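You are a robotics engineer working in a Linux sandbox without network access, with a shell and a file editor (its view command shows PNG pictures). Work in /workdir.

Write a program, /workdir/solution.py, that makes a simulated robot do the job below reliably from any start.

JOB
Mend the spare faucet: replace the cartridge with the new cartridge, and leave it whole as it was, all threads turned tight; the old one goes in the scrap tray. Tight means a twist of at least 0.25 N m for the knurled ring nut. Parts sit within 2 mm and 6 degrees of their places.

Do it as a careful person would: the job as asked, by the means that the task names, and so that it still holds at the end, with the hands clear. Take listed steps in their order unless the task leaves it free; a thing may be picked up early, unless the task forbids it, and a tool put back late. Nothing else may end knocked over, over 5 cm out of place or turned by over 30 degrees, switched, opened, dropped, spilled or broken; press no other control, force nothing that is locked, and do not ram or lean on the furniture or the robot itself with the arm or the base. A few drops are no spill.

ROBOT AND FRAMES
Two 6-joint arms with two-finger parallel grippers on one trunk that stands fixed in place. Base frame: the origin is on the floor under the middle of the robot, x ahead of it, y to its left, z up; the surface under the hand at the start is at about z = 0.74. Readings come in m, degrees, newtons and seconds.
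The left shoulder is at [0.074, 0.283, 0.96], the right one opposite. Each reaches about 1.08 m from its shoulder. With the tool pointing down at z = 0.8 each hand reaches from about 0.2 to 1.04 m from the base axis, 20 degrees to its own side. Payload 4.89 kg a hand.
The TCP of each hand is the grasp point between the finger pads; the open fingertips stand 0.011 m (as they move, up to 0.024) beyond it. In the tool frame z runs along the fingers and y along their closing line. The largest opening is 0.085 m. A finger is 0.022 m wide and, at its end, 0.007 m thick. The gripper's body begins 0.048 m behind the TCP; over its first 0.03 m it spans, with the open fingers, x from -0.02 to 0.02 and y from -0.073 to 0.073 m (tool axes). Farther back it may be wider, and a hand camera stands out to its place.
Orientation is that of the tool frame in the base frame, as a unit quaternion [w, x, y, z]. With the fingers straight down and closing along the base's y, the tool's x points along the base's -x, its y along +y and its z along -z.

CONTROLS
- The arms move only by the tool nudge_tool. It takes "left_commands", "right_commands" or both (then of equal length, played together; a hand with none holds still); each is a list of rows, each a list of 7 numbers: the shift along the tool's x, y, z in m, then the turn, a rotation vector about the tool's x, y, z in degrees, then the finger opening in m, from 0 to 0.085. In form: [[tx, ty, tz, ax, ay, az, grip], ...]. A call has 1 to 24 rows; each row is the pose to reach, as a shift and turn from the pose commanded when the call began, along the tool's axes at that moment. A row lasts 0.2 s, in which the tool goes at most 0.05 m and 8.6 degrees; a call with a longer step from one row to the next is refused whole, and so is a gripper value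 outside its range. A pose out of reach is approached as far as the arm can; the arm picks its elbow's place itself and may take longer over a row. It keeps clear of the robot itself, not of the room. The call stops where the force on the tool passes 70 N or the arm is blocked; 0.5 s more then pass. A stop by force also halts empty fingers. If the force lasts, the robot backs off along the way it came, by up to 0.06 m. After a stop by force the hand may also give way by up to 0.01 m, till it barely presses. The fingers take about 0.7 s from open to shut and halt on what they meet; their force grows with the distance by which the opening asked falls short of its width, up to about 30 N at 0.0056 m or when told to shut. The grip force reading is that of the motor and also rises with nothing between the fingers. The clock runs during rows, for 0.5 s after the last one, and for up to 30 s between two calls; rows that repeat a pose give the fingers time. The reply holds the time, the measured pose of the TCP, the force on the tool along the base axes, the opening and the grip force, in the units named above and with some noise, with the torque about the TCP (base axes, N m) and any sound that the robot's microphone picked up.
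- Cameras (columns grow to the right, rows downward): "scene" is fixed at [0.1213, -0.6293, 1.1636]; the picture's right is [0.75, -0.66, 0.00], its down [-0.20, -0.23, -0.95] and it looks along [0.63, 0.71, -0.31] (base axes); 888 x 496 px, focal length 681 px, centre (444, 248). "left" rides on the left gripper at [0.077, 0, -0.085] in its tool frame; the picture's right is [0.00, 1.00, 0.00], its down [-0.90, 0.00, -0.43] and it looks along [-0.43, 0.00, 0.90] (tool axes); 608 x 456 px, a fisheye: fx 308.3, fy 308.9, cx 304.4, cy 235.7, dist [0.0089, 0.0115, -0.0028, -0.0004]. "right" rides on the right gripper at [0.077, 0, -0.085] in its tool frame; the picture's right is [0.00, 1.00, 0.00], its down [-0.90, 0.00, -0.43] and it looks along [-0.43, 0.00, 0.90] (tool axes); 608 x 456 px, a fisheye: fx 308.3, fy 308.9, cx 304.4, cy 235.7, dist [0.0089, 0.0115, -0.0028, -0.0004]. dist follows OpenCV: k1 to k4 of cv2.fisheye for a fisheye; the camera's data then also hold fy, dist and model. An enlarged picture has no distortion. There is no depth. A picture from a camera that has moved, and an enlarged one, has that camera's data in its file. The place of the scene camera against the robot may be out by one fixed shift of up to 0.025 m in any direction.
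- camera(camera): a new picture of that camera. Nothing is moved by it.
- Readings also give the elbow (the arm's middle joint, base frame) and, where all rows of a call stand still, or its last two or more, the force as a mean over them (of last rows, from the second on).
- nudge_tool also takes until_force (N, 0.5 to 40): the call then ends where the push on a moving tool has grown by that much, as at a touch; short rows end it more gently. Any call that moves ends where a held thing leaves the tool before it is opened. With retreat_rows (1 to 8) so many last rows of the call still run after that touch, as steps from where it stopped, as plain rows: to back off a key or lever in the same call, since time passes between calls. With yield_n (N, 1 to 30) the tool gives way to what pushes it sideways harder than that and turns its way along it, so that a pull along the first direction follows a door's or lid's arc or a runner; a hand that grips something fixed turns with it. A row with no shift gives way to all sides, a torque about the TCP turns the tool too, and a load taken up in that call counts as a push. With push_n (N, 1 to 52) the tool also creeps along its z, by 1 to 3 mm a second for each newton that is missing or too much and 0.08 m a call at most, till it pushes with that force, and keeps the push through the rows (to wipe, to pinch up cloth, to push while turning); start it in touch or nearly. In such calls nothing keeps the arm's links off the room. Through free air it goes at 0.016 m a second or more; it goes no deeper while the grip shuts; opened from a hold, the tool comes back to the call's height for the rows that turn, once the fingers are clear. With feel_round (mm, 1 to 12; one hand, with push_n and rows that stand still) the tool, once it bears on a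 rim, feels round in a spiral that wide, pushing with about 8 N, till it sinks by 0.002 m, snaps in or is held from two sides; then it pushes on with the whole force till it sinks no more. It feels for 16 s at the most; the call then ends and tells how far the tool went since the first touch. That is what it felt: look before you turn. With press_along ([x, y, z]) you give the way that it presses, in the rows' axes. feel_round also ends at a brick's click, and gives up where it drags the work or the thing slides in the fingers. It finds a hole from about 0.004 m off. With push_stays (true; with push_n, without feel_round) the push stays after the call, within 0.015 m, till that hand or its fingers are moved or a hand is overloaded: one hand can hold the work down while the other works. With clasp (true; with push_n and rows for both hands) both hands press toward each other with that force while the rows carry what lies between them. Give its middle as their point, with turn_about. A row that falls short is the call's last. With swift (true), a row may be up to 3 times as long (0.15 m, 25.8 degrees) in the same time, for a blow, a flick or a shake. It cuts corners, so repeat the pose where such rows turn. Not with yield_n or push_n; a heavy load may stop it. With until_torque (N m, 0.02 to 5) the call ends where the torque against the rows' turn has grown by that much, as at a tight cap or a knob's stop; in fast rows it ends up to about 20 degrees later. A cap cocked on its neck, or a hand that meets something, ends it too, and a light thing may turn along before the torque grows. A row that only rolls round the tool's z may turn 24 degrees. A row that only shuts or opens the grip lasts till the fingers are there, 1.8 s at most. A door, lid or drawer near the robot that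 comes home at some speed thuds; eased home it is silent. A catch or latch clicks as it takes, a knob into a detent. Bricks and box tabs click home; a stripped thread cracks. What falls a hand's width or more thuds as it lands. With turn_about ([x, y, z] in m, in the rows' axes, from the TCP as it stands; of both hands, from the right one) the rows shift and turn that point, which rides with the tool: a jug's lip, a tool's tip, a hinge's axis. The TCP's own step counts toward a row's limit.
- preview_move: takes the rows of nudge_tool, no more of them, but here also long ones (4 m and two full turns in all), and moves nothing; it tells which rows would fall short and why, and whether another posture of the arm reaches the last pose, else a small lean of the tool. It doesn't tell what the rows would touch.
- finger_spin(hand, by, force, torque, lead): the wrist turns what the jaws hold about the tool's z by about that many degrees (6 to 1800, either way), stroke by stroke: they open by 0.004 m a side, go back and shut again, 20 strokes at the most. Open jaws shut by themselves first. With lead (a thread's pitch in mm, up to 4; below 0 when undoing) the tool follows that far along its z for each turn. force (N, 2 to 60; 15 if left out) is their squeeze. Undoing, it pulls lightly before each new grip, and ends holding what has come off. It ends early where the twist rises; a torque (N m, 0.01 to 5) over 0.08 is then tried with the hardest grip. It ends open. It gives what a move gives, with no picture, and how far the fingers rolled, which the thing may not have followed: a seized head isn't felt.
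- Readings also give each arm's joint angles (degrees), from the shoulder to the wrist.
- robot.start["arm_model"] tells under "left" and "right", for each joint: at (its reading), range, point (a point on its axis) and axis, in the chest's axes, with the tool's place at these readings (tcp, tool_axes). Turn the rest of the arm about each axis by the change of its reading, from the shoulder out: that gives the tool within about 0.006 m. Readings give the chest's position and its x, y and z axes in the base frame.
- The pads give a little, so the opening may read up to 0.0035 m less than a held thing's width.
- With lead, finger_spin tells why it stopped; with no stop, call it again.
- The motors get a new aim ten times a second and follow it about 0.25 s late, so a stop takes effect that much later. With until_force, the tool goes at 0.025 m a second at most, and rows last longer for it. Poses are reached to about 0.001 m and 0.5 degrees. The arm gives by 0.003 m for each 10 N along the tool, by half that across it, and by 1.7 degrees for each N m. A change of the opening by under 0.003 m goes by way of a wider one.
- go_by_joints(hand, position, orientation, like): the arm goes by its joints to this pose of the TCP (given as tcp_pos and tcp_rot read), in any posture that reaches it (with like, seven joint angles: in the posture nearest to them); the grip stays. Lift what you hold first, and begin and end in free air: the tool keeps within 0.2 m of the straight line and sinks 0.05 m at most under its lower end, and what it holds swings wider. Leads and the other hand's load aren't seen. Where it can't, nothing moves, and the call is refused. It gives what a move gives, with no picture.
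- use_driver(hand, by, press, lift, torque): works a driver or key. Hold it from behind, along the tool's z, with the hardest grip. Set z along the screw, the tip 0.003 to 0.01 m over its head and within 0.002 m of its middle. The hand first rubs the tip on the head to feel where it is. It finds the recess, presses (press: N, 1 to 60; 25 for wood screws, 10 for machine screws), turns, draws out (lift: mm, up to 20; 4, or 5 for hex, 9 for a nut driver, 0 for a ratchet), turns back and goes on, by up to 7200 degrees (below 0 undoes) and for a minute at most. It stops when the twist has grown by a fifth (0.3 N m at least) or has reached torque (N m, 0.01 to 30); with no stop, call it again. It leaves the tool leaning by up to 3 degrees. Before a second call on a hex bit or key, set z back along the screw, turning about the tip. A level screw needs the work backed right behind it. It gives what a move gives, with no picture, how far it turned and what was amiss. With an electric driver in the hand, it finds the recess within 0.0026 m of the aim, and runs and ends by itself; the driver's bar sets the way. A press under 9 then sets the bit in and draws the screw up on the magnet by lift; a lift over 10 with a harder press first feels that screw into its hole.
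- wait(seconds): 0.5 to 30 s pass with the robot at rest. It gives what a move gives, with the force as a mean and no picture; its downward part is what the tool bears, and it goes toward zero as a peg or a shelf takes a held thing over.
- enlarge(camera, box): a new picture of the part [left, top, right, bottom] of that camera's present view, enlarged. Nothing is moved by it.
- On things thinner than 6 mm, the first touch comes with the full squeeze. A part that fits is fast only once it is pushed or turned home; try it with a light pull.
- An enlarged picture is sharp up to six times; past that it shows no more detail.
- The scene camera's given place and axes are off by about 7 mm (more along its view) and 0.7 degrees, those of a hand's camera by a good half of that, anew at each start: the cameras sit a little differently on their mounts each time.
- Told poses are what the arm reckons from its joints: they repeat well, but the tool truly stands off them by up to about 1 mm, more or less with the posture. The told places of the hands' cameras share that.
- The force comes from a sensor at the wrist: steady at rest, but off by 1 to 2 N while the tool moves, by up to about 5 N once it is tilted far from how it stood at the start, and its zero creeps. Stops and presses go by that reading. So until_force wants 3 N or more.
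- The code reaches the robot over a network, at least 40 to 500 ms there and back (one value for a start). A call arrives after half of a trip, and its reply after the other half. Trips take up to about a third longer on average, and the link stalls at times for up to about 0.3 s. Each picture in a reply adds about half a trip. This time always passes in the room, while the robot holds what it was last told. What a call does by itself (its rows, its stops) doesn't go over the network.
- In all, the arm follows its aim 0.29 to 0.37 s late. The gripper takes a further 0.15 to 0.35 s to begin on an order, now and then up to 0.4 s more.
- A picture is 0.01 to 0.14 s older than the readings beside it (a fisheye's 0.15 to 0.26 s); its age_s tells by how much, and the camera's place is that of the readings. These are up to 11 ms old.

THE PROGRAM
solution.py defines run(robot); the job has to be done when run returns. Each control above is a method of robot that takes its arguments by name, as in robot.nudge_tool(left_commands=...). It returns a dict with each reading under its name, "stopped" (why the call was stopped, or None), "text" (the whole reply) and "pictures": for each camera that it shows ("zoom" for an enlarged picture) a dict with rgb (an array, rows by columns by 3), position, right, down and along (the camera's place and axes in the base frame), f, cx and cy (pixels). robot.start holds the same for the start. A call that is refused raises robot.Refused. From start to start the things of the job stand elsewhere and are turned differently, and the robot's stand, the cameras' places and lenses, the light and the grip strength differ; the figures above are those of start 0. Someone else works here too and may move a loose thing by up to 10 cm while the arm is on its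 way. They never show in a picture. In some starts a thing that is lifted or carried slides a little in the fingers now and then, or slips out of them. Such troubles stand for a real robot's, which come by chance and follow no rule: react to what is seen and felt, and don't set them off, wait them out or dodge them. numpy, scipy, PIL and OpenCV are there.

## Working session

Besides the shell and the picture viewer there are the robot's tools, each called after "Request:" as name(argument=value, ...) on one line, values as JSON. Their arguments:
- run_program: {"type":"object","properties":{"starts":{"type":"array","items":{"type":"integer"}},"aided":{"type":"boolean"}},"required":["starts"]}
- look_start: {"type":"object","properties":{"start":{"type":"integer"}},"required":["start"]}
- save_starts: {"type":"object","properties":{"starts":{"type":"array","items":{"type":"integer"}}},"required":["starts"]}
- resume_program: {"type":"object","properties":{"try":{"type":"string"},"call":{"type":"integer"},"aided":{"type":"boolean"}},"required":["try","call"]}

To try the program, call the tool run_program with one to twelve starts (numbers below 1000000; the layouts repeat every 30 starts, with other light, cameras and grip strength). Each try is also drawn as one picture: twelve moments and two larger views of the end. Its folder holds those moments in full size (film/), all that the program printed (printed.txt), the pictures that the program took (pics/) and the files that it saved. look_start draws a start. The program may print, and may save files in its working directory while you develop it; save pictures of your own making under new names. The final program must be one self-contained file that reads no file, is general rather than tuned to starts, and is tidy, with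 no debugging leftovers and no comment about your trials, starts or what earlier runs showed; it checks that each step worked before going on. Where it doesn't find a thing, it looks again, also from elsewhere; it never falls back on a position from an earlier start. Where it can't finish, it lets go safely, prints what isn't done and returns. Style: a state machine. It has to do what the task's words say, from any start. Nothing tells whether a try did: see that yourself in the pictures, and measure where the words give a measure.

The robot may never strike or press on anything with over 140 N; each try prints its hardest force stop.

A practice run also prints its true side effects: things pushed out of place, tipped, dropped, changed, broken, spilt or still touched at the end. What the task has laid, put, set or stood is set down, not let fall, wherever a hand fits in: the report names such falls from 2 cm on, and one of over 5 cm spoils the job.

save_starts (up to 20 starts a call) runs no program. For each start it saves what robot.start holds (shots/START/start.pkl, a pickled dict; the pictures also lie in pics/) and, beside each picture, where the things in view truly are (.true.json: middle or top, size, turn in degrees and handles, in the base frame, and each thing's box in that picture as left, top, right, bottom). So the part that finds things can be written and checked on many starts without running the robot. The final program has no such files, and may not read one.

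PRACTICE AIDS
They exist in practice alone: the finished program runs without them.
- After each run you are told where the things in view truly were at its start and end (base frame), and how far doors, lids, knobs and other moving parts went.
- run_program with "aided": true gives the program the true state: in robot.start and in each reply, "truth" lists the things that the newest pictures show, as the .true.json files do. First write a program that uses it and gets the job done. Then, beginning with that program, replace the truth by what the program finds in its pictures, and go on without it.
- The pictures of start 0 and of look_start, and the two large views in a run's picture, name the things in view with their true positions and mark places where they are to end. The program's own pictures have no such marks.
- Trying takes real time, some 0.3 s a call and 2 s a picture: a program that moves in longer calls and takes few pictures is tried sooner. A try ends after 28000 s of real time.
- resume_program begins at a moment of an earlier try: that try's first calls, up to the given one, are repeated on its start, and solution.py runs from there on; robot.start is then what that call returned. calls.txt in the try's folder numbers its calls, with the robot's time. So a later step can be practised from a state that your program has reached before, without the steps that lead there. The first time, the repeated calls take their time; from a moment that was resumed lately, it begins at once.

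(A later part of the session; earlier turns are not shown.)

```bash
cd /workdir && cat src/p5_hand.py src/p6_plan.py
```

```text
# ---------------------------------------------------------------- the hands

DOWN = np.diag([-1.0, 1.0, -1.0])
LOW, TRAVEL, HIGH, LOOKOUT = (TABLE + height for height in (0.08, 0.2, 0.26, 0.34))
APPROACH = 0.05
REACH = 0.888
WRIST = 162


class Setback(Exception):
    """A step didn't work and may be tried again."""


class Dropped(Setback):
    """The held part has left the fingers."""


def tool_pose(position, yaw=0.0, lean=(0, 0, 0)):
    """A tool pose with the fingers down, turned by yaw and then tipped by the rotation vector lean."""
    return Pose(position, turn(lean) @ about_z(yaw) @ DOWN)


def tool_lean(pose):
    return turn_vector(aligning(-UP, pose.R[:, 2]))


def tool_yaw(pose):
    return bearing(turn(-tool_lean(pose)) @ -pose.R[:, 0])


def raised(pose, level):
    return pose.shifted(UP * max(0, level - pose.p[2]))


def finger_blocks(width):
    """Spans in mm of the palm and the fingers in the tool frame."""
    half, tip = width / MM / 2, 24 - 13 * (width / 0.085) ** 2.8
    blocks = [((-21, 21), (-73, 73), (-90, -46))]
    for side in (-1, 1):
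        for x, inner, outer, end in ((11.5, half - 0.5, half + 8, tip), (14, half + 6, half + 20, tip - 20),
                                     (20, half + 4, min(73, half + 38), tip - 42)):
            blocks.append(((-x, x), sorted((side * inner, side * outer)), (-60, end)))
    return blocks


@functools.lru_cache
def hand_blocks(width):
    """Spans in m of the fingers, the palm, the wrist and the camera."""
    return np.array(finger_blocks(width) + [((-42, 42), (-45, 45), (-90, -76)), ((40, 102), (-25, 25), (-90, -72))]) * MM


@functools.lru_cache
def hand_corners(grip):
    """The corners of the hand, both shut on that grip and open."""
    return np.array([corner for width in (grip.width, grip.opening) for block in hand_blocks(width)
                     for corner in itertools.product(block[0], block[1], block[2, 1:])])


def clearance(tool, width, points):
    """The gap between points and the hand as it comes along its z to that pose."""
    spans, local = hand_blocks(width), tool.local(points)[:, None]
    gaps = np.maximum(np.maximum(spans[:, :2, 0] - local[..., :2], local[..., :2] - spans[:, :2, 1]), 0)
    return np.hypot(gaps[..., 0], gaps[..., 1])[local[..., 2] < spans[:, 2, 1]].min(initial=1.0)


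class Hand:
    """One arm with its gripper and camera."""

    def __init__(self, robot, side, readings):
        self.robot, self.side, self.readings = robot, side, readings
        self.sign = 1 if side == 'left' else -1
        self.base = np.add(robot.start['chest position'], robot.start['arm_model'][side]['point'][0])
        self.lens = View(robot.start['pictures'][side])
        self.bracket = self.pose.inverse() * self.lens.told
        self.mount = None
        self.opening = 0.085
        self.load = self.grip = self.grasp = self.grasp_width = None
        self.snapped = False

    # ------------------------------------------------------------ readings and reach

    def read(self, name):
        return np.array(self.readings[f'{self.side}_{name}'], float)

    @property
    def pose(self):
        w, x, y, z = self.read('tcp_rot')
        return Pose(self.read('tcp_pos'), Rotation.from_quat([x, y, z, w]).as_matrix())

    @property
    def width(self):
        return float(self.read('width'))

    @property
    def push(self):
        return float(self.read('contact_force')[2])

    @property
    def twist(self):
        return float(self.read('ft_torque')[2])

    @property
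    def awkward(self):
        """Whether it holds a part otherwise than by the grip for fitting."""
        return bool(self.load) and self.grip is not self.load.grip

    def heading(self, point):
        """The bearing of the arm's plane with the wrist over that point."""
        line = (point - self.base)[:2]
        return bearing(line) + self.sign * math.degrees(math.asin(0.133 / max(length(line), 0.2)))

    def posture(self, pose):
        """The axes of the arm's plane, and the centres of the wrist's outer and inner joint, for a tool pose."""
        outer = pose.p - 0.242 * pose.R[:, 2]
        plane = about_z(self.heading(outer))
        link = np.cross(pose.R[:, 2], plane[:, 1])
        return plane, outer, outer - 0.1 * link / length(link)

    def wrist(self, pose):
        """How far the wrist is rolled from the middle of its range in that pose."""
        _, outer, inner = self.posture(pose)
        return bearing((inner - outer) @ pose.R)

    def manages(self, pose, obstacles):
        """Whether the arm can take up the pose, with its wrist clear of the table, the obstacles and the other arm."""
        plane, outer, inner = self.posture(pose)
        forearm = inner + self.sign * 0.133 * plane[:, 1]
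        return (0.25 < length(forearm - self.base) < 0.812 and abs(self.wrist(pose)) < 145
                and inner[2] > TABLE + 0.11 and outer[0] > 0.22 and self.sign * outer[1] > -0.2
                and all(np.linalg.norm(obstacles - joint, axis=1).min() > 0.085 for joint in (outer, inner, forearm)))

    def passes(self, start, goal, obstacles):
        """Whether the hand and its load get from one pose to the other well clear of the table and the obstacles."""
        outline = np.vstack([hand_corners(self.grip), self.grasp.carry(self.load.shape.hull[::3])])
        around = cKDTree(obstacles)
        return all(pose.carry(outline)[:, 2].min() > TABLE + 0.025 and self.manages(pose, obstacles)
                   and min(around.query(pose.carry(outline))[0].min(), clearance(pose, self.grip.width, obstacles)) > 0.025
                   for pose in [start, *self.line(start, goal, 0.015)])

    def reaches(self, point):
        line = (point - self.base)[:2]
        return 0.25 < length(line) < REACH and self.sign * bearing(line) > -55

    def over(self, point, height=TRAVEL):
        """The place at that height and within reach that is nearest to being over the point."""
        line = (point - self.base)[:2]
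        return np.append(self.base[:2] + line * np.clip(length(line), 0.28, REACH - 0.002) / length(line), height)

    # ------------------------------------------------------------ moving

    def note(self, reply):
        self.readings.update(reply)
        self.snapped |= any('heard' in line and 'snap' in line for line in reply['text'].splitlines())
        if self.load and self.width < self.grasp_width / 2:
            part, self.load = self.load, None
            raise Dropped(f'the {part.name} slipped out of the fingers')
        return reply

    def play(self, rows, **options):
        """Plays rows of (shift, turn); tells whether a touch or a twist ended them."""
        commands = [[*map(float, shift), *map(float, spin), float(self.opening)] for shift, spin in rows]
        reply = self.note(self.robot.nudge_tool(**{f'{self.side}_commands': commands}, **options))
        if reply['stopped'] and not options:
            raise Setback(f"the {self.side} arm was stopped: {reply['stopped']}")
        return bool(reply['stopped'])

    def wait(self):
        self.note(self.robot.wait(seconds=0.5))

    def line(self, start, goal, step):
        """Poses that lead to the goal, the way round that the wrist can turn."""
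        (yaw, lean), (goal_yaw, goal_lean) = ((tool_yaw(pose), tool_lean(pose)) for pose in (start, goal))
        before, after = (bearing(self.posture(pose)[0][:, 0]) + self.wrist(pose) for pose in (start, goal))
        swing = after - before + wrap(goal_yaw - yaw - after + before)
        count = math.ceil(max(length(goal.p - start.p) / step, (abs(swing) + length(goal_lean - lean)) / 8, 0.5))
        return [tool_pose(start.p + t * (goal.p - start.p), yaw + t * swing, lean + t * (goal_lean - lean))
                for t in np.arange(1, count + 1) / count]

    def go(self, *goals, step=0.035, touch=None):
        """Moves through the goals; tells whether it touched something on the way."""
        start = self.pose
        path = [pose for ends in zip((start, *goals), goals) for pose in self.line(*ends, step)]
        while path:
            steps = [start.inverse() * pose for pose in path[:24]]
            rows = list(itertools.takewhile(lambda row: length(row[1]) < 165, ((s.p, turn_vector(s.R)) for s in steps)))
            if self.play(rows, **({'until_force': touch} if touch else {})):
                return True
            start, path = path[len(rows) - 1], path[len(rows):]
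        if length(self.pose.p - goals[-1].p) > 0.012:
            raise Setback(f'the {self.side} arm fell short of its goal')
        return False

    def travel(self, goal, obstacles=None):
        """Moves to the goal at a height at which nothing is in the way; if the obstacles are given, as low as may be."""
        ends = self.pose, goal
        level = HIGH if self.awkward or any(length(tool_lean(pose)) > 30 for pose in ends) else TRAVEL
        if obstacles is not None:
            level = next((low for low in np.arange(LOW, level, 0.02)
                          if self.passes(*(raised(pose, low) for pose in ends), obstacles)), level)
        vias = [raised(pose, level) for pose in ends if pose.p[2] < level - 0.006]
        self.go(*vias, goal, step=0.025 if self.load else 0.04)

    def sink(self, depth, step=2.5 * MM):
        """Lowers the commanded pose (raises it if below zero), also against a contact, and lets the force settle."""
        count = math.ceil(abs(depth) / step)
        shift = -depth * self.pose.R[2]
        self.play([(shift * min(1, k / count), (0, 0, 0)) for k in range(1, count + 3)])

    def back_out(self, step, level=TRAVEL):
        """Draws back the way the fingers point, and on up to that level."""
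        if self.pose.p[2] < level - 0.006:
            back = self.pose * Pose(-UP * min(APPROACH, level - self.pose.p[2]))
            self.go(back, raised(back, level), step=step)

    def roll(self, angle, advance=0.0, rate=24, **options):
        """Rolls about the tool's z, clockwise from above, and goes along it."""
        count = max(1, math.ceil(abs(angle) / rate))
        return self.play([((0, 0, advance * k / count), (0, 0, angle * k / count)) for k in range(1, count + 1)],
                         **options)

    def fingers(self, opening):
        self.opening = opening
        self.play([((0, 0, 0), (0, 0, 0))])

    def take(self, part, grip, grasp):
        """Notes that the fingers hold the part by that grip; grasp is its pose in the tool frame."""
        self.load, self.grip, self.grasp, self.grasp_width = part, grip, grasp, self.width

    def release(self):
        """Lets go in two steps, so that a round part comes to rest between the fingers."""
        self.load = None
        self.fingers(self.width + 6 * MM)
        self.fingers(self.grip.opening)

    def rest(self):
        self.travel(tool_pose([0.5, 0.44 * self.sign, LOOKOUT]))

    def look(self, points=None, screens=()):
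        """The camera's whole view, or an enlarged one of those points; screens may stand before what it is to show."""
        self.wait()
        if points is None:
            picture = self.note(self.robot.camera(camera=self.side))['pictures'][self.side]
        else:
            uv = self.lens.project(points, self.pose * self.bracket * (self.mount or Pose()))
            middle, half = (uv.min(0) + uv.max(0)) / 2, np.clip(np.ptp(uv, axis=0).max() / 2 + 10, 55, 228)
            corner = np.clip(middle - half, 0, self.lens.size - 2 * half)
            box = [int(value) for value in (*corner, *(corner + 2 * half))]
            picture = self.note(self.robot.enlarge(camera=self.side, box=box))['pictures']['zoom']
        fingers = Shape(*[Block(*spans, 'none') for spans in finger_blocks(self.width)])
        return View(picture, self.mount, [(fingers, self.pose), *screens])


# ---------------------------------------------------------------- planning grasps
# Costs are on one scale, on which a degree of needless turning counts about one.

PAD = 15 * MM
PAD_SPOTS = grid(np.arange(-8, 9, 4), [0], [12, 16, 20]) * MM


def cheapest(options, surcharge):
    """The option with the least total among (cost, option) pairs; the slower surcharge is worked out only as needed."""
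    least, chosen = math.inf, None
    for cost, option in sorted(options, key=lambda pair: pair[0]):
        if cost >= least:
            break
        total = cost + surcharge(option)
        if total < least:
            least, chosen = total, option
    return chosen


def crowding(gap):
    return math.inf if gap < 2.5 * MM else 2e4 * max(0, 0.012 - gap)


def fitting_pose(part, place, spin=0):
    """The tool's pose for holding the part from straight above it."""
    return place * Pose(part.grip.point + UP * PAD, about_z(spin) @ DOWN)


def plan_from_above(hand, part, place, obstacles, yaw):
    """A tool pose on a standing part, clear of the obstacles and turned from that yaw as little as may be, or None."""
    spins = np.arange(0, 360, 180) if part.period else np.arange(0, 360, 15) + yaw - place.yaw
    tools = [fitting_pose(part, place, spin) for spin in spins if place.tilt < 35]
    options = [(abs(wrap(tool_yaw(tool) - yaw)) + 400 * abs(tool.R[2, 1])
                + 200 * (part is LEVER and tool.R[:, 0] @ place.R[:, 0] > 0), tool)
               for tool in tools if abs(hand.wrist(tool)) < WRIST + 6]
    return cheapest(options, lambda tool: crowding(clearance(tool, part.grip.opening, obstacles)))


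def stance_costs(part, grip, grasp):
    """How poor each of the part's stances is for setting it down when it is held so."""
    tool, ups = grasp.inverse(), part.stance_ups
    gap = (tool.carry(hand_corners(grip)) @ ups.T).min(0) + part.stance_heights - TABLE
    part_tilt, tool_tilt = np.degrees(np.arccos(np.clip([ups[:, 2], -ups @ tool.R[:, 2]], -1, 1)))
    return (1.5 * part_tilt + (tool_tilt / 10) ** 2 + 30 * np.maximum(0, tool_tilt - 65)
            + 4e4 * np.maximum(0, 2 * MM - gap))


def closing_lines(grip, place):
    """The nearly level directions in which the fingers can shut on that grip."""
    axis = place.R[:, 2]
    if grip.line is None:
        lines = [turn(axis * angle) @ about_z(bearing(axis))[:, 1] for angle in range(0, 360, 15)]
    else:
        lines = [place.R @ grip.line * side for side in (-1, 1)]
    return [line for line in lines if abs(line[2]) < 0.5]


def slanted_grasps(part, place):
    """(cost, (grip, tool pose)) for all ways to hold a lying part that keep the hand off what it lies on."""
    floor = min(place.carry(part.shape.hull)[:, 2].min(), TABLE + 0.012) + 1.5 * MM
    for grip in part.spare_grips:
        for line, pitch in itertools.product(closing_lines(grip, place), range(-65, 66, 5)):
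            level = about_z(bearing(line) - 90)
            axes = aligning(level[:, 1], line) @ level @ DOWN @ turn([0, pitch, 0])
            for pad in PAD_SPOTS:
                tool = Pose(place.carry(grip.point) - axes @ pad, axes)
                if tool.carry(hand_corners(grip))[:, 2].min() > floor:
                    strain = (pitch / 10) ** 2 + 40 * abs(line[2]) + 2.5 * length(pad - UP * PAD) / MM
                    yield strain + stance_costs(part, grip, tool.inverse() * place).min(), (grip, tool)


def fits_round(part, place, grip, tool):
    """Whether the hand touches the part only with its pads."""
    return clearance(tool, grip.width + 3 * MM, place.carry(part.shape.hull)) > 0


def access(hand, grip, tool, obstacles, margin=0.0):
    """The cost of bringing the open hand down and along its fingers to that pose, or back from it."""
    near = tool * Pose(-UP * APPROACH)
    if not all(hand.manages(pose, obstacles) for pose in (tool, near, raised(near, HIGH))):
        return math.inf
    close = obstacles[np.linalg.norm(obstacles - tool.p, axis=1) < 0.3]
    way = [tool, *(near.shifted(UP * rise) for rise in (0.02, 0.045, 0.07, 0.1))]
    return crowding(min(clearance(pose, grip.opening, close) for pose in way) - margin)


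def plan_slanted(hands, part, place, obstacles, whim):
    """The (hand, grip, tool pose) that lets a badly lying part be set down best, or None; whim(hand, tool) adds cost."""
    options = [(cost + whim(hand, tool), (hand, grip, tool))
               for cost, (grip, tool) in slanted_grasps(part, place) for hand in hands]
    return cheapest(options, lambda plan: access(*plan, obstacles) if fits_round(part, place, *plan[1:]) else math.inf)


def sequels(part, stance):
    """A few unlike (grip, tool pose) among the best for turning the part further up from that stance."""
    found, limit = [], math.inf
    for cost, (grip, tool) in sorted(slanted_grasps(part, stance), key=lambda pair: pair[0]):
        if cost < limit and all(np.trace(tool.R.T @ other.R) < 1.5 for _, other in found):
            if fits_round(part, stance, grip, tool):
                found.append((grip, tool))
                limit = min(limit, cost + 20)
    return found


def plan_place(hands, hand, stance, view, wish, obstacles):
    """A pose in that stance for the hand's load: on bare table near the wished place, with room to take it again."""
    part, to_tool, lying = hand.load, hand.grasp.inverse(), stance.tilt > 80
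    view.field()
    relief = cv2.dilate(view.relief, np.ones((3, 3)))
    hull = stance.carry(part.shape.hull)[::3] * [1, 1, 0]
    patch = grid(*[np.arange(-0.15, 0.15, 0.004)] * 2)
    patch = patch[cKDTree(hull).query(patch)[0] < 0.035] + UP * TABLE
    around, room = cKDTree(obstacles * [1, 1, 0]), 0.04 if stance.tilt < 5 else 0.06
    following = sequels(part, stance) if lying else []

    def surcharge(spot):
        tool, uv = spot * stance * to_tool, view.project(spot.carry(patch))
        if not (view.shows(uv).all() and hand.manages(tool, obstacles)):
            return math.inf
        if lying and not any(access(other, grip, spot * pose, obstacles) == 0
                             for grip, pose in following for other in hands):
            return math.inf
        return (1500 * max(0, np.percentile(sample(relief, uv), 98) - 0.05)
                + 5e3 * max(0, room - around.query(spot.carry(hull))[0].min())
                + access(hand, hand.grip, tool, obstacles, margin=0.008)
                + 1000 * max(0, view.screened(spot.carry(patch[::8])).mean() - 0.1))

    options = []
    for yaw in range(-180, 180, 10):
        tool = Pose(wish * [1, 1, 0], about_z(yaw)) * stance * to_tool
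        cost = 0.4 * abs(hand.wrist(tool)) + 100 * abs(tool.R[0, 2]) + abs(yaw) * (part is LEVER and stance.tilt < 5)
        options += [(cost + 300 * length((spot - wish)[:2]) + 600 * max(0, 0.44 - spot[0]), Pose(spot, about_z(yaw)))
                    for spot in grid(np.arange(0.36, 0.66, 0.02), np.arange(-0.28, 0.29, 0.02))]
    spot = cheapest(options, surcharge)
    return spot and spot * stance
```

```bash
cd /workdir && cat src/p7_job.py
```

```text
# ---------------------------------------------------------------- the job

LOOKOUTS = [(0.66, 0.06), (0.66, 0.3), (0.68, -0.28), (0.45, 0.18), (0.45, -0.18), (0.8, 0.18), (0.8, -0.16),
            (0.5, 0.5), (0.5, -0.52), (0.8, 0.45), (0.8, -0.45), (0.36, 0.0)]
FIXTURES = [(LEAFLET, range(-18, 19, 3), (0.7, 1.02), (-0.25, 0.25)),
            (PARTS_TRAY, range(-24, 25, 3), (0.5, 0.95), (0.15, 0.6))]
TIGHT = 0.45
PATIENCE = 16


class Unfinished(Exception):
    """The job cannot be carried on."""


def box_round(point, radius):
    return point + grid((-radius, radius), (-radius, radius))


class Job:
    """A state machine: each state is a method that returns the next one."""

    def __init__(self, robot):
        readings = dict(robot.start)
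        self.troubles = Setback, robot.Refused
        self.hands = [Hand(robot, side, readings) for side in ('left', 'right')]
        self.hand = self.hands[1]
        self.faucet = self.tray = self.part = self.room = None
        self.fixtures = []
        self.fitted = [OLD, NUT, DOME, LEVER]
        self.places = {}
        self.hints = {}
        self.scrapped = False
        self.setbacks = collections.Counter()
        self.tried = []
        self.examined = []

    def run(self):
        state = self.choose
        while state:
            try:
                state = state()
            except self.troubles as trouble:
                print(f'{state.__name__}: {trouble}')
                state = self.recover(trouble)
            except Unfinished as trouble:
                print(f'Stopping: {trouble}.')
                state = self.finish

    # ------------------------------------------------------------ states

    def recover(self, trouble):
        """Books a setback, after which a loose part has to be looked for anew, and picks the next state."""
        self.setbacks[self.part] += 1
        if self.part in self.places:
            self.hints[self.part] = self.places.pop(self.part).p
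        elif isinstance(trouble, Dropped):
            self.hints[self.part] = self.hand.pose.p
        if self.setbacks[self.part] > PATIENCE + 4:
            return self.finish
        return self.park if self.hand.load else self.withdraw

    def withdraw(self):
        """Opens the empty fingers and backs them out."""
        hand = self.hand
        if hand.opening <= max(0, hand.width - MM):
            hand.fingers(min(0.085, hand.width + 0.02))
        hand.back_out(0.012)
        return self.choose

    def choose(self):
        """Picks the part that is next to be moved."""
        self.room = None
        if self.faucet is None:
            return self.look_round
        if OLD in self.fitted:
            astray = [part for part in ASSEMBLY[len(self.fitted):]
                      if part not in self.places or self.on_faucet(self.places[part])]
            self.part = astray[0] if astray else self.fitted[-1]
        elif not self.scrapped and self.setbacks[OLD] < PATIENCE:
            self.part = OLD
        elif self.fitted != ASSEMBLY:
            self.part = ASSEMBLY[len(self.fitted)]
        else:
            return self.inspect
        if self.setbacks[self.part] > PATIENCE:
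            raise Unfinished(f'too many setbacks with the {self.part.name}')
        return self.grasp if self.part in self.fitted or self.part in self.places else self.search

    def look_round(self):
        """Finds the faucet and the large things that the hands have to keep clear of."""
        view = next(self.lookouts(LOOKOUTS[0]))
        found = [(shape, fit_fixture(view, shape, *spans)) for shape, *spans in FIXTURES]
        self.fixtures = [(shape, pose) for shape, pose in found if pose]
        self.search_faucet()
        return self.choose

    def search(self):
        """Looks for the part: on the faucet if it was lost there, then all over the table."""
        part = self.part
        hint = self.hints.get(part, np.array(LOOKOUTS[1]))
        place = self.seen_on_faucet(part) if length(hint[:2] - self.faucet.p[:2]) < 0.05 else None
        guesses = (guess for view in self.lookouts(hint) for guess in self.likely_places(view, hint))
        place = place or next(filter(None, map(self.examine, guesses)), None)
        if place is None:
            self.examined = []
            self.setbacks[part] += PATIENCE // 3
            raise Setback(f'the {part.name} is nowhere to be seen')
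        self.places[part] = place
        return self.choose

    def grasp(self):
        """Takes hold of a standing part from above, looking at it from there and again between the open fingers."""
        part = self.part
        place = self.faucet * part.seat if part in self.fitted else self.places[part]
        hand = self.employ(place.p, prefer='right' if part is OLD else 'left')
        hand.opening, above = part.grip.opening, None
        for _ in range(5):
            goal = self.plan_grasp(place)
            if goal is None:
                return self.turn_up
            if above and length((goal.p - above.p)[:2]) < 0.01 and abs(wrap(tool_yaw(goal) - tool_yaw(above))) < 15:
                break
            above = goal.shifted(UP * max(TRAVEL - goal.p[2], 0.035))
            hand.travel(above)
            place = self.locate(place, [self.look_at(place)])
        else:
            raise Setback(f'the {part.name} does not keep its place')
        self.approach(goal)
        seen = self.locate(place, [self.look_at(place)])
        miss = (seen.p - place.p + goal.p - hand.pose.p) * [1, 1, 0]
        if length(miss) > 6 * MM or part.period and abs(wrap(seen.yaw - place.yaw, part.period)) > 10:
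            raise Setback(f'the {part.name} is not between the fingers')
        if length(miss) > 1.2 * MM:
            hand.go(hand.pose.shifted(miss))
        backwards = part is LEVER and goal.R[:, 0] @ place.R[:, 0] > 0
        self.shut_on(part.spare_grips[0] if backwards else part.grip, goal, place)
        return self.unscrew if part is NUT and self.on_faucet(place) else self.lift

    def turn_up(self):
        """Takes a part that lies badly, at such a slant that it can be set down better."""
        part = self.part
        self.setbacks[part] += 1
        hand, _, _ = self.plan_turning(self.hands)
        self.employ(hand.over(self.places[part].p), prefer=hand.side)
        self.room = self.look_for_room()
        place = self.locate(self.places[part], self.views_round(self.places[part]))
        _, grip, goal = self.plan_turning([hand])
        self.tried.append((hand, goal))
        hand.opening = grip.opening
        hand.travel((goal * Pose(-UP * APPROACH)).shifted(UP * 0.1))
        self.approach(goal)
        self.shut_on(grip, goal, place)
        return self.lift

    def unscrew(self):
        """Turns the nut off in long strokes, till a light pull finds it free."""
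        hand = self.hand
        undone = 0 if NUT in self.fitted else 720
        hand.load = None
        for press in (4 * MM, 7 * MM, 10 * MM):
            hand.sink(press)
            hand.roll(-12, rate=2)
            hand.roll(-6, rate=6)
            loose = abs(hand.twist) < 0.2
            hand.sink(-press)
            if loose:
                break
        for _ in range(8):
            stroke = WRIST - hand.wrist(hand.pose)
            hand.roll(-stroke, -PITCH * stroke / 360)
            undone += stroke
            if abs(hand.width - NUT.grip.width) > 3 * MM:
                raise Setback('the fingers have lost the nut')
            if undone > 900:
                before = hand.push
                hand.sink(-3 * MM)
                if hand.push - before > -2.5:
                    hand.take(NUT, NUT.grip, hand.grasp)
                    return self.lift
                hand.sink(3 * MM)
            hand.fingers(0.058)
            hand.roll(hand.wrist(hand.pose) + WRIST)
            hand.fingers(0.0)
        raise Setback('the nut does not come free')

    def lift(self):
        """Draws the part off gently, making sure that nothing else comes with it."""
        hand, part = self.hand, self.part
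        start, before, fitted = hand.pose, hand.push, part in self.fitted
        if fitted:
            self.fitted.remove(part)
        self.places.pop(part, None)
        self.hints[part] = start.p
        hand.sink(-14 * MM)
        if hand.push - before < -6:
            hand.go(start, step=2 * MM, touch=8)
            hand.release()
            if fitted:
                self.fitted.append(part)
            raise Setback(f'the {part.name} does not come away')
        hand.back_out(0.02, LOW if self.room else TRAVEL)
        if hand.awkward or OLD in self.fitted:
            return self.park
        if part is OLD:
            return self.scrap
        return self.fit if hand.reaches(self.faucet.p) else self.park

    def park(self):
        """Sets the held part down on a free spot of the table, as near upright as the way it is held allows."""
        hand, part = self.hand, self.part
        (view, wish), self.room = self.room or self.look_for_room(), None
        self.see_load(hand.look(self.load_points()))
        stance = part.stances[stance_costs(part, hand.grip, hand.grasp).argmin() if hand.awkward else 0]
        place = plan_place(self.hands, hand, stance, view, wish, self.obstacles())
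        if place is None:
            raise Setback('there is no free spot on the table')
        self.set_down(place)
        return self.withdraw

    def scrap(self):
        """Stands the old cartridge in the scrap tray, and looks that it stays there."""
        hand = self.hand
        for _ in range(4):
            aim = self.tray or self.search_tray()
            if length((hand.over(aim.p) - aim.p)[:2]) > 0.025:
                raise Setback('the scrap tray is out of reach')
            hand.travel(tool_pose(hand.over(aim.p)))
            self.tray = fit_tray(hand.look())
            if self.tray and length(self.tray.p - aim.p) < 0.01:
                self.see_load(hand.look(self.load_points()))
                held = hand.pose * hand.grasp
                self.set_down(Pose(hand.over(self.tray.p, TABLE), aligning(held.R[:, 2], UP) @ held.R))
                hand.back_out(0.012)
                self.see_scrap()
                return self.choose
        raise Setback('the scrap tray does not keep its place')

    def fit(self):
        """Lowers the held part onto the faucet, aiming anew and a little aside if it catches, and presses it home."""
        hand, part = self.hand, self.part
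        for offset in ((0, 0), (0, 0), (1.5, 0), (-1.5, 0), (0, 1.5), (0, -1.5)):
            self.see_load(self.over_faucet())
            held = hand.pose * hand.grasp
            twist = wrap(held.yaw - self.faucet.yaw, part.period) if part.period else 0.0
            seat = (self.faucet * part.seat).carry([offset[0] * MM, offset[1] * MM, THREAD * (part is NUT)])
            hand.snapped = False
            if self.slide_in(Pose(seat, about_z(-twist) @ aligning(held.R[:, 2], UP) @ held.R) * hand.grasp.inverse()):
                break
        else:
            raise Setback(f'the {part.name} does not go on')
        before, depth = hand.push, 0.0
        while depth == 0 or part.snaps and not hand.snapped and depth < 12 * MM:
            hand.sink(5 * MM)
            depth += 5 * MM
        if hand.push - before < 3:
            raise Setback(f'there is nothing under the {part.name}')
        hand.sink(MM - depth)
        hand.release()
        self.hints[part] = self.faucet.p
        return self.tighten if part is NUT else self.check

    def tighten(self):
        """Runs the nut down with a light grip, then turns it tight in small steps."""
        hand = self.hand
        for _ in range(3):
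            for _ in range(7):
                hand.roll(hand.wrist(hand.pose) - WRIST)
                hand.fingers(NUT.grip.width - 3 * MM)
                hand.sink(1.5 * MM)
                snug = hand.roll(2 * WRIST, PITCH * WRIST / 180, rate=15, until_torque=0.15)
                hand.fingers(0.06)
                if snug:
                    break
                hand.sink(-1.5 * MM)
            else:
                break
            hand.roll(hand.wrist(hand.pose) - wrap(self.faucet.yaw - hand.heading(hand.pose.p)))
            if self.turn_tight():
                return self.check
        raise Setback('the nut does not turn tight')

    def check(self):
        """Makes sure that the part sits where it belongs."""
        part, snapped = self.part, self.hand.snapped
        self.hand.back_out(0.02)
        place = self.seen_on_faucet(part)
        if place is None:
            raise Setback(f'the {part.name} is not on the faucet')
        off = (self.faucet * part.seat).inverse() * place
        askew = part.period and abs(wrap(off.yaw, part.period)) > 5
        silent = part.snaps and not snapped and self.setbacks[part] < 2
        if length(off.p) > 2.6 * MM or off.tilt > 4 or askew or silent:
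            raise Setback(f'the {part.name} is not home')
        self.fitted.append(part)
        return self.choose

    def inspect(self):
        """Makes sure that the old cartridge still stands in the tray."""
        self.part = OLD
        if self.scrapped:
            self.see_scrap()
        return self.finish

    def finish(self):
        """Lets go of everything, takes the hands away and tells what is left undone."""
        hand = self.hand
        for step in (self.park, self.park, self.lay_down, self.withdraw, hand.rest):
            try:
                if hand.load or step in (self.withdraw, hand.rest):
                    step()
            except self.troubles as trouble:
                self.setbacks[self.part] += 1
                print(f'While leaving: {trouble}')
        undone = [f'the {part.name} is not fitted anew' for part in ASSEMBLY
                  if OLD in self.fitted or part not in self.fitted]
        undone += ['the old cartridge is not in the scrap tray'] * (not self.in_tray())
        print('Not done: ' + '; '.join(undone) + '.' if undone else 'The faucet is mended.')
        return None

    # ------------------------------------------------------------ looking

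    def variation(self):
        """0 at first, then 1 and -1 as setbacks come, so that a step isn't repeated in just the same way."""
        return (self.setbacks[self.part] + 1) % 3 - 1

    def use(self, hand):
        if hand is not self.hand:
            self.hand.rest()
            self.hand = hand
        return hand

    def employ(self, point, prefer):
        """Brings in a hand that reaches the point, with its camera set true."""
        hands = [hand for hand in self.hands if hand.reaches(point)]
        if not hands:
            raise Setback('neither hand reaches that far')
        hand = self.use(max(hands, key=lambda hand: hand.side == prefer))
        if hand.mount is None:
            self.calibrate()
        return hand

    def things(self):
        """The (shape, pose) of the faucet, the fixtures and the scrap tray, as far as they are known."""
< truncated lines 346-389 >
...elf):
        """Finds how the camera truly sits on the hand, from three views round the faucet."""
        hand, shape = self.hand, faucet_shape(self.fitted)
        above = hand.over(self.faucet.p, TRAVEL + 0.015)
        hand.travel(tool_pose(above, hand.heading(above)))
        views, seen = [], []
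        for angle in (0, 85, -170):
            hand.roll(angle)
            views.append(hand.look(self.faucet.carry(shape.hull)))
            score, pose = fit_faucet(views[-1], shape, self.faucet, 0.025, doubt=8)
            if score < 0.5:
                self.search_faucet()
                raise Setback('the faucet is not where it was')
            seen.append(pose)
        slopes = np.vstack([np.c_[-view.told.R, np.eye(3)[:, :2]] for view in views])
        *shift, x, y = np.linalg.lstsq(slopes, np.concatenate([pose.p - UP * TABLE for pose in seen]), rcond=None)[0]

        def mount(change):
            return Pose(shift + change[:3], turn(change[3:6]))

        def faucet(change):
            return Pose([x + change[6], y + change[7], TABLE], about_z(change[8]) @ seen[0].R)

        change = adjust(lambda c: [(view, view.told * mount(c), shape, faucet(c)) for view in views],
                        [3 * MM] * 3 + [0.4] * 3 + [3 * MM, 3 * MM, 1], np.array([3, 2.5, 2, 1.5, 1, 0.7, 0.6]) * MM)
        if min(match([view], shape, faucet(change)) for view in views) < SURE:
            raise Setback('the views of the faucet do not agree')
        hand.mount, self.faucet = mount(change), faucet(change)
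        hand.roll(hand.wrist(hand.pose) - wrap(self.faucet.yaw - hand.heading(above)))

    def faucet_points(self, cover=None):
        """Points that span the faucet's stem and plate, with the part that may cover it."""
        hull = faucet_shape(self.fitted).hull
        points = self.faucet.carry(hull[hull[:, 0] > -0.086])
        if cover:
            points = np.vstack([points, (self.faucet * cover.seat).carry(cover.shape.hull[::3] * [0.3, 1, 1.5])])
        return points

    def load_points(self):
        hand = self.hand
        hull = hand.grasp.carry(hand.load.shape.hull)
        return hand.pose.carry(np.vstack([hull[np.abs(hull[:, 0]) < 0.045] + [dx, 0, 0] for dx in (-0.008, 0.008)]))

    def see_faucet(self, view, cover=None):
        """Measures the faucet's place anew in that view; tells whether it is still there."""
        hand, screens = self.hand, view.screens
        if hand.load or cover:
            view.screens = screens + [(hand.load.shape, hand.pose * hand.grasp) if hand.load
                                      else (cover.shape, self.faucet * cover.seat)]
        score, pose = fit_faucet(view, faucet_shape(self.fitted), self.faucet, 0.02)
        view.screens = screens
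        if score > SURE:
            self.faucet = Pose([pose.p[0], pose.p[1], TABLE], pose.R)
        return score > SURE

    def over_faucet(self, cover=None):
        """Brings the hand over the faucet, wherever that is now, and gives the picture from there."""
        hand = self.hand
        for _ in range(4):
            above = tool_pose(hand.over(self.faucet.p), self.faucet.yaw + (50 * self.variation() if cover else 0))
            hand.travel(above)
            points = self.faucet_points(cover)
            view = hand.look(np.vstack([points, self.load_points()]) if hand.load else points)
            if not self.see_faucet(view, cover):
                self.search_faucet()
                self.use(hand)
            elif length((self.faucet.p - above.p)[:2]) < 0.006:
                return view
        raise Setback('the hand does not get over the faucet')

    def seen_on_faucet(self, part):
        """The pose of a part that sits, or lies loose, on top of those that are fitted."""
        self.employ(self.faucet.p, prefer=self.hand.side).opening = part.grip.opening
        views = [self.over_faucet(cover=part)]
        views[0].screens.append((faucet_shape(self.fitted), self.faucet))
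        seat = self.faucet * part.seat
        spread = [0.3, 0.3, 2, 1, 1, 2]
        found = seek(views, part.shape, [seat.shifted(UP * rise * MM) for rise in (0, 2, 4, 6)], 0, spread, 3)
        if part.period:
            found = polish(views, part.shape, found, spread, lambda pose: turned(pose, (-2.5, 2.5)))
        if found[0] < 0.75:
            guesses = [seat.shifted(UP * rise, lean) * Pose(R=about_z(yaw))
                       for rise in np.linspace(5 * MM, part.entry + 3 * MM, 4) for yaw in part.yaws(30)
                       for lean in ((0, 0, 0), (12, 0, 0), (-12, 0, 0), (0, 12, 0), (0, -12, 0))]
            found = best([found, fit_part(views, part, guesses, 0.008, tilt=6, tries=6)])
        return found[1] if found[0] > SURE else None

    def see_load(self, view):
        """Measures how the part sits in the fingers, as it may have slid."""
        hand, part, views = self.hand, self.hand.load, [view]
        tool, spread = hand.pose, [2, 2, 0.7, 1, 2, 3]
        axes = tool.R[:, [0, 2, 1]] * [1, 1, -1]
        pad, known = Pose(UP * 0.012), tool * hand.grasp
        kept = settle(views, part.shape, known, spread, axes=axes)
        guesses = [tool * pad * Pose(R=turn([0, lean, 0])) * pad.inverse() * hand.grasp for lean in range(-24, 25, 6)]
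        found = polish(views, part.shape, seek(views, part.shape, guesses, 0.012, spread, 4, axes), spread,
                       restarts(view, part, tool.R[:, 1]), axes)
        score, pose = found if found[0] > kept[0] + 0.03 else kept
        slid = known.inverse() * pose
        if score > 0.55 and (length(slid.p) > 2.5 * MM or length(turn_vector(slid.R)) > 3):
            hand.grasp = tool.inverse() * pose

    def see_scrap(self):
        """Looks whether the old cartridge stands in the scrap tray."""
        self.scrapped, place = False, self.places[OLD]
        hand = self.employ(place.p, prefer='right')
        hand.travel(tool_pose(hand.over(place.p)))
        self.locate(place, [self.look_at(place)])
        self.tray = fit_tray(hand.look()) or self.tray
        self.scrapped = self.in_tray()
        if not self.scrapped:
            raise Setback('the old cartridge is not in the tray')

    def look_at(self, place):
        """An enlarged view of the part that is thought to be at that place."""
        if self.part in self.fitted:
            return self.hand.look(self.faucet_points())
        hull = place.carry(self.part.shape.hull)
        return self.hand.look(np.vstack([box_round(point, 0.018) for point in hull[::5]]), self.things()[:1])

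    def views_round(self, place):
        """Two enlarged views of the part, from either side of it."""
        hand, middle, yaw, views = self.hand, place.carry(self.part.middle), 60 * self.variation(), []
        hand.opening = 0.085
        for side in (hand.sign, -hand.sign):
            post = middle + about_z(yaw) @ [0, 0.07 * side, 0]
            hand.travel(tool_pose(hand.over(post, max(TRAVEL, middle[2] + 0.11)), yaw))
            views.append(hand.look(box_round(middle, self.part.radius + 0.015), self.things()[:1]))
        return views

    def locate(self, place, views):
        """Measures anew the part that is thought to be at that place."""
        part = self.part
        if part in self.fitted:
            if not self.see_faucet(views[0]):
                self.withdraw()
                self.search_faucet()
                raise Setback('the faucet is not where it was')
            return self.faucet * part.seat
        score, pose = fit_part(views, part, [place], 0.02, tilt=3 * (place.tilt > 3))
        if score < part.sure:
            raise Setback(f'the {part.name} is not where it was')
        self.places[part] = rested(part, pose)
        return self.places[part]

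    def likely_places(self, view, hint):
        """Poses in which the part may lie in a lookout's view, the best first; each blob is enlarged for that."""
        part, things = self.part, self.things()
        others = [place.carry(other.middle) for other, place in self.places.items()]
        view.screens += things
        ranked = [(strength - 0.2 * length(point[:2] - hint[:2])
                   - 0.3 * any(length(point - other) < 0.035 for other in others), point)
                  for strength, point in blobs(view, things)
                  if sum(length((point - other)[:2]) < 0.03 for other in self.examined) < 2]
        found = []
        for _, point in sorted(ranked, key=lambda pair: -pair[0])[:5]:
            zoom = self.hand.look(box_round(point, part.radius + 0.025), things[:1])
            score, pose = best(fit_rests([zoom], part, part.rests, point, 0.035))
            if score > 0.38 and right_colour([zoom], part, pose):
                found.append((score, pose))
                if score > 0.68:
                    break
        return [pose for _, pose in distinct(found, 0.03, 2)]

    def examine(self, guess):
        """The pose of the part if two close views find it near the guess, else None."""
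        part = self.part
        nearest = min(self.hands, key=lambda hand: length((guess.p - hand.base)[:2]))
        self.employ(nearest.over(guess.p), prefer=self.hand.side)
        self.examined.append(guess.carry(part.middle))
        views = self.views_round(guess)
        score, pose = identify(views, part, guess.carry(part.middle), 0.02)
        taken = any(length(pose.carry(part.middle) - place.carry(other.middle)) < 0.025
                    for other, place in self.places.items())
        sure = score > (0.72 if taken else part.sure) and right_colour(views, part, pose)
        return pose if sure else None

    def on_faucet(self, place):
        return place.p[2] > TABLE + 0.075

    def in_tray(self):
        if self.tray is None or OLD not in self.places:
            return False
        return bool((np.abs(self.tray.local(self.places[OLD].carry(OLD.middle))[:2]) < [0.055, 0.045]).all())

    # ------------------------------------------------------------ handling

    def obstacles(self):
        """Points on all that is known to stand on the table, but for the part that is being moved."""
        parts = [(part.shape, place) for part, place in self.places.items() if part is not self.part]
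        return np.vstack([pose.carry(shape.hull) for shape, pose in self.things() + parts])

    def plan_grasp(self, place):
        """The tool's pose for taking the part from above, or None if it lies badly for that."""
        if self.part in self.fitted:
            return fitting_pose(self.part, place)
        if self.on_faucet(place):
            return plan_from_above(self.hand, self.part, place, np.empty((0, 3)), self.faucet.yaw)
        return plan_from_above(self.hand, self.part, place, self.obstacles(), 40 * self.variation())

    def plan_turning(self, hands):
        """A slanted grasp on the part, with the hand at work if it can, and unlike those already tried there."""
        def whim(hand, tool):
            repeats = sum(other is hand and length(pose.p - tool.p) < 0.02 and np.trace(pose.R.T @ tool.R) > 2.85
                          for other, pose in self.tried)
            return 15 * (hand is not self.hand) + 50 * repeats

        plan = plan_slanted(hands, self.part, self.places[self.part], self.obstacles(), whim)
        if plan is None:
            raise Setback(f'there is no room to take the {self.part.name}')
        return plan

    def approach(self, goal):
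        """Brings the open fingers round the part, feeling for anything in their way."""
        hand, raised = self.hand, goal.shifted(UP * 4 * MM)
        near = raised * Pose(-UP * min(APPROACH, hand.pose.p[2] - raised.p[2]))
        if hand.go(near, step=0.03, touch=6) or hand.go(raised, goal, step=3 * MM, touch=5):
            if length(hand.pose.p - goal.p) > 5 * MM:
                raise Setback(f'the fingers met something on the way to the {self.part.name}')
            hand.sink(-MM)

    def shut_on(self, grip, goal, place):
        """Shuts the fingers on the part, for whose place the tool's goal was planned."""
        hand = self.hand
        hand.fingers(0.0)
        if abs(hand.width - grip.width) > 3.5 * MM:
            raise Setback(f'the fingers did not shut on the {self.part.name}')
        reached = Pose([goal.p[0], goal.p[1], hand.pose.p[2]], goal.R)
        hand.take(self.part, grip, reached.inverse() * place)
        self.examined = []

    def set_down(self, place):
        """Lowers the held part till the surface at that place bears it, and lets go."""
        hand, part = self.hand, self.part
        goal = place * hand.grasp.inverse()
        hand.travel(goal.shifted(UP * 0.04), self.obstacles())
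        touched = (hand.go(goal.shifted(UP * 0.012), step=0.005, touch=5)
                   or hand.go(goal.shifted(-UP * 0.012), step=1.5 * MM, touch=4))
        if not touched or hand.pose.p[2] > goal.p[2] + (0.02 if hand.awkward else 0.009):
            raise Setback(f'the {part.name} did not come to stand')
        self.hints[part] = place.p
        if not hand.awkward:
            self.places[part] = Pose([*(hand.pose * hand.grasp).p[:2], place.p[2]], place.R)
        hand.release()

    def lay_down(self):
        """Lowers the held part onto whatever is under it, and lets go."""
        self.hand.go(self.hand.pose.shifted(UP * (TABLE - self.hand.pose.p[2])), step=3 * MM, touch=4)
        self.hand.release()

    def slide_in(self, goal):
        """Lowers the held part toward its seat; backs out and tells so if it stays on a rim."""
        hand = self.hand
        start = goal.shifted(UP * (self.part.entry + 7 * MM))
        hand.go(start, step=0.008)
        hand.go(start)
        for _ in range(5):
            hand.go(Pose([*hand.pose.p[:2], goal.p[2] - 3 * MM], goal.R), step=1.5 * MM, touch=4)
            height = hand.pose.p[2]
            if height < goal.p[2] + 3 * MM:
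                return True
            hand.sink(4 * MM)
            if hand.pose.p[2] > height - 1.5 * MM:
                break
        hand.go(hand.pose.shifted(UP * (start.p[2] - hand.pose.p[2])), step=2.5 * MM)
        return False

    def turn_tight(self):
        """Grips the snug nut hard and turns it by small steps till the twist is well over the least asked."""
        hand = self.hand
        if not self.see_faucet(hand.look(self.faucet_points(NUT)), NUT):
            raise Setback('the faucet is not where it was')
        hand.go(Pose(fitting_pose(NUT, self.faucet * NUT.seat).p, hand.pose.R))
        idle = hand.twist
        hand.fingers(0.0)
        hand.sink(5 * MM)
        most = 0.0
        for _ in range(10):
            hand.roll(3)
            twists = [hand.twist]
            for _ in range(2):
                hand.wait()
                twists.append(hand.twist)
            most = max(most, np.median(twists) - idle)
            if most > TIGHT:
                break
        hand.fingers(0.06)
        hand.sink(-5 * MM)
        return most > 0.33


def run(robot):
    Job(robot).run()
```

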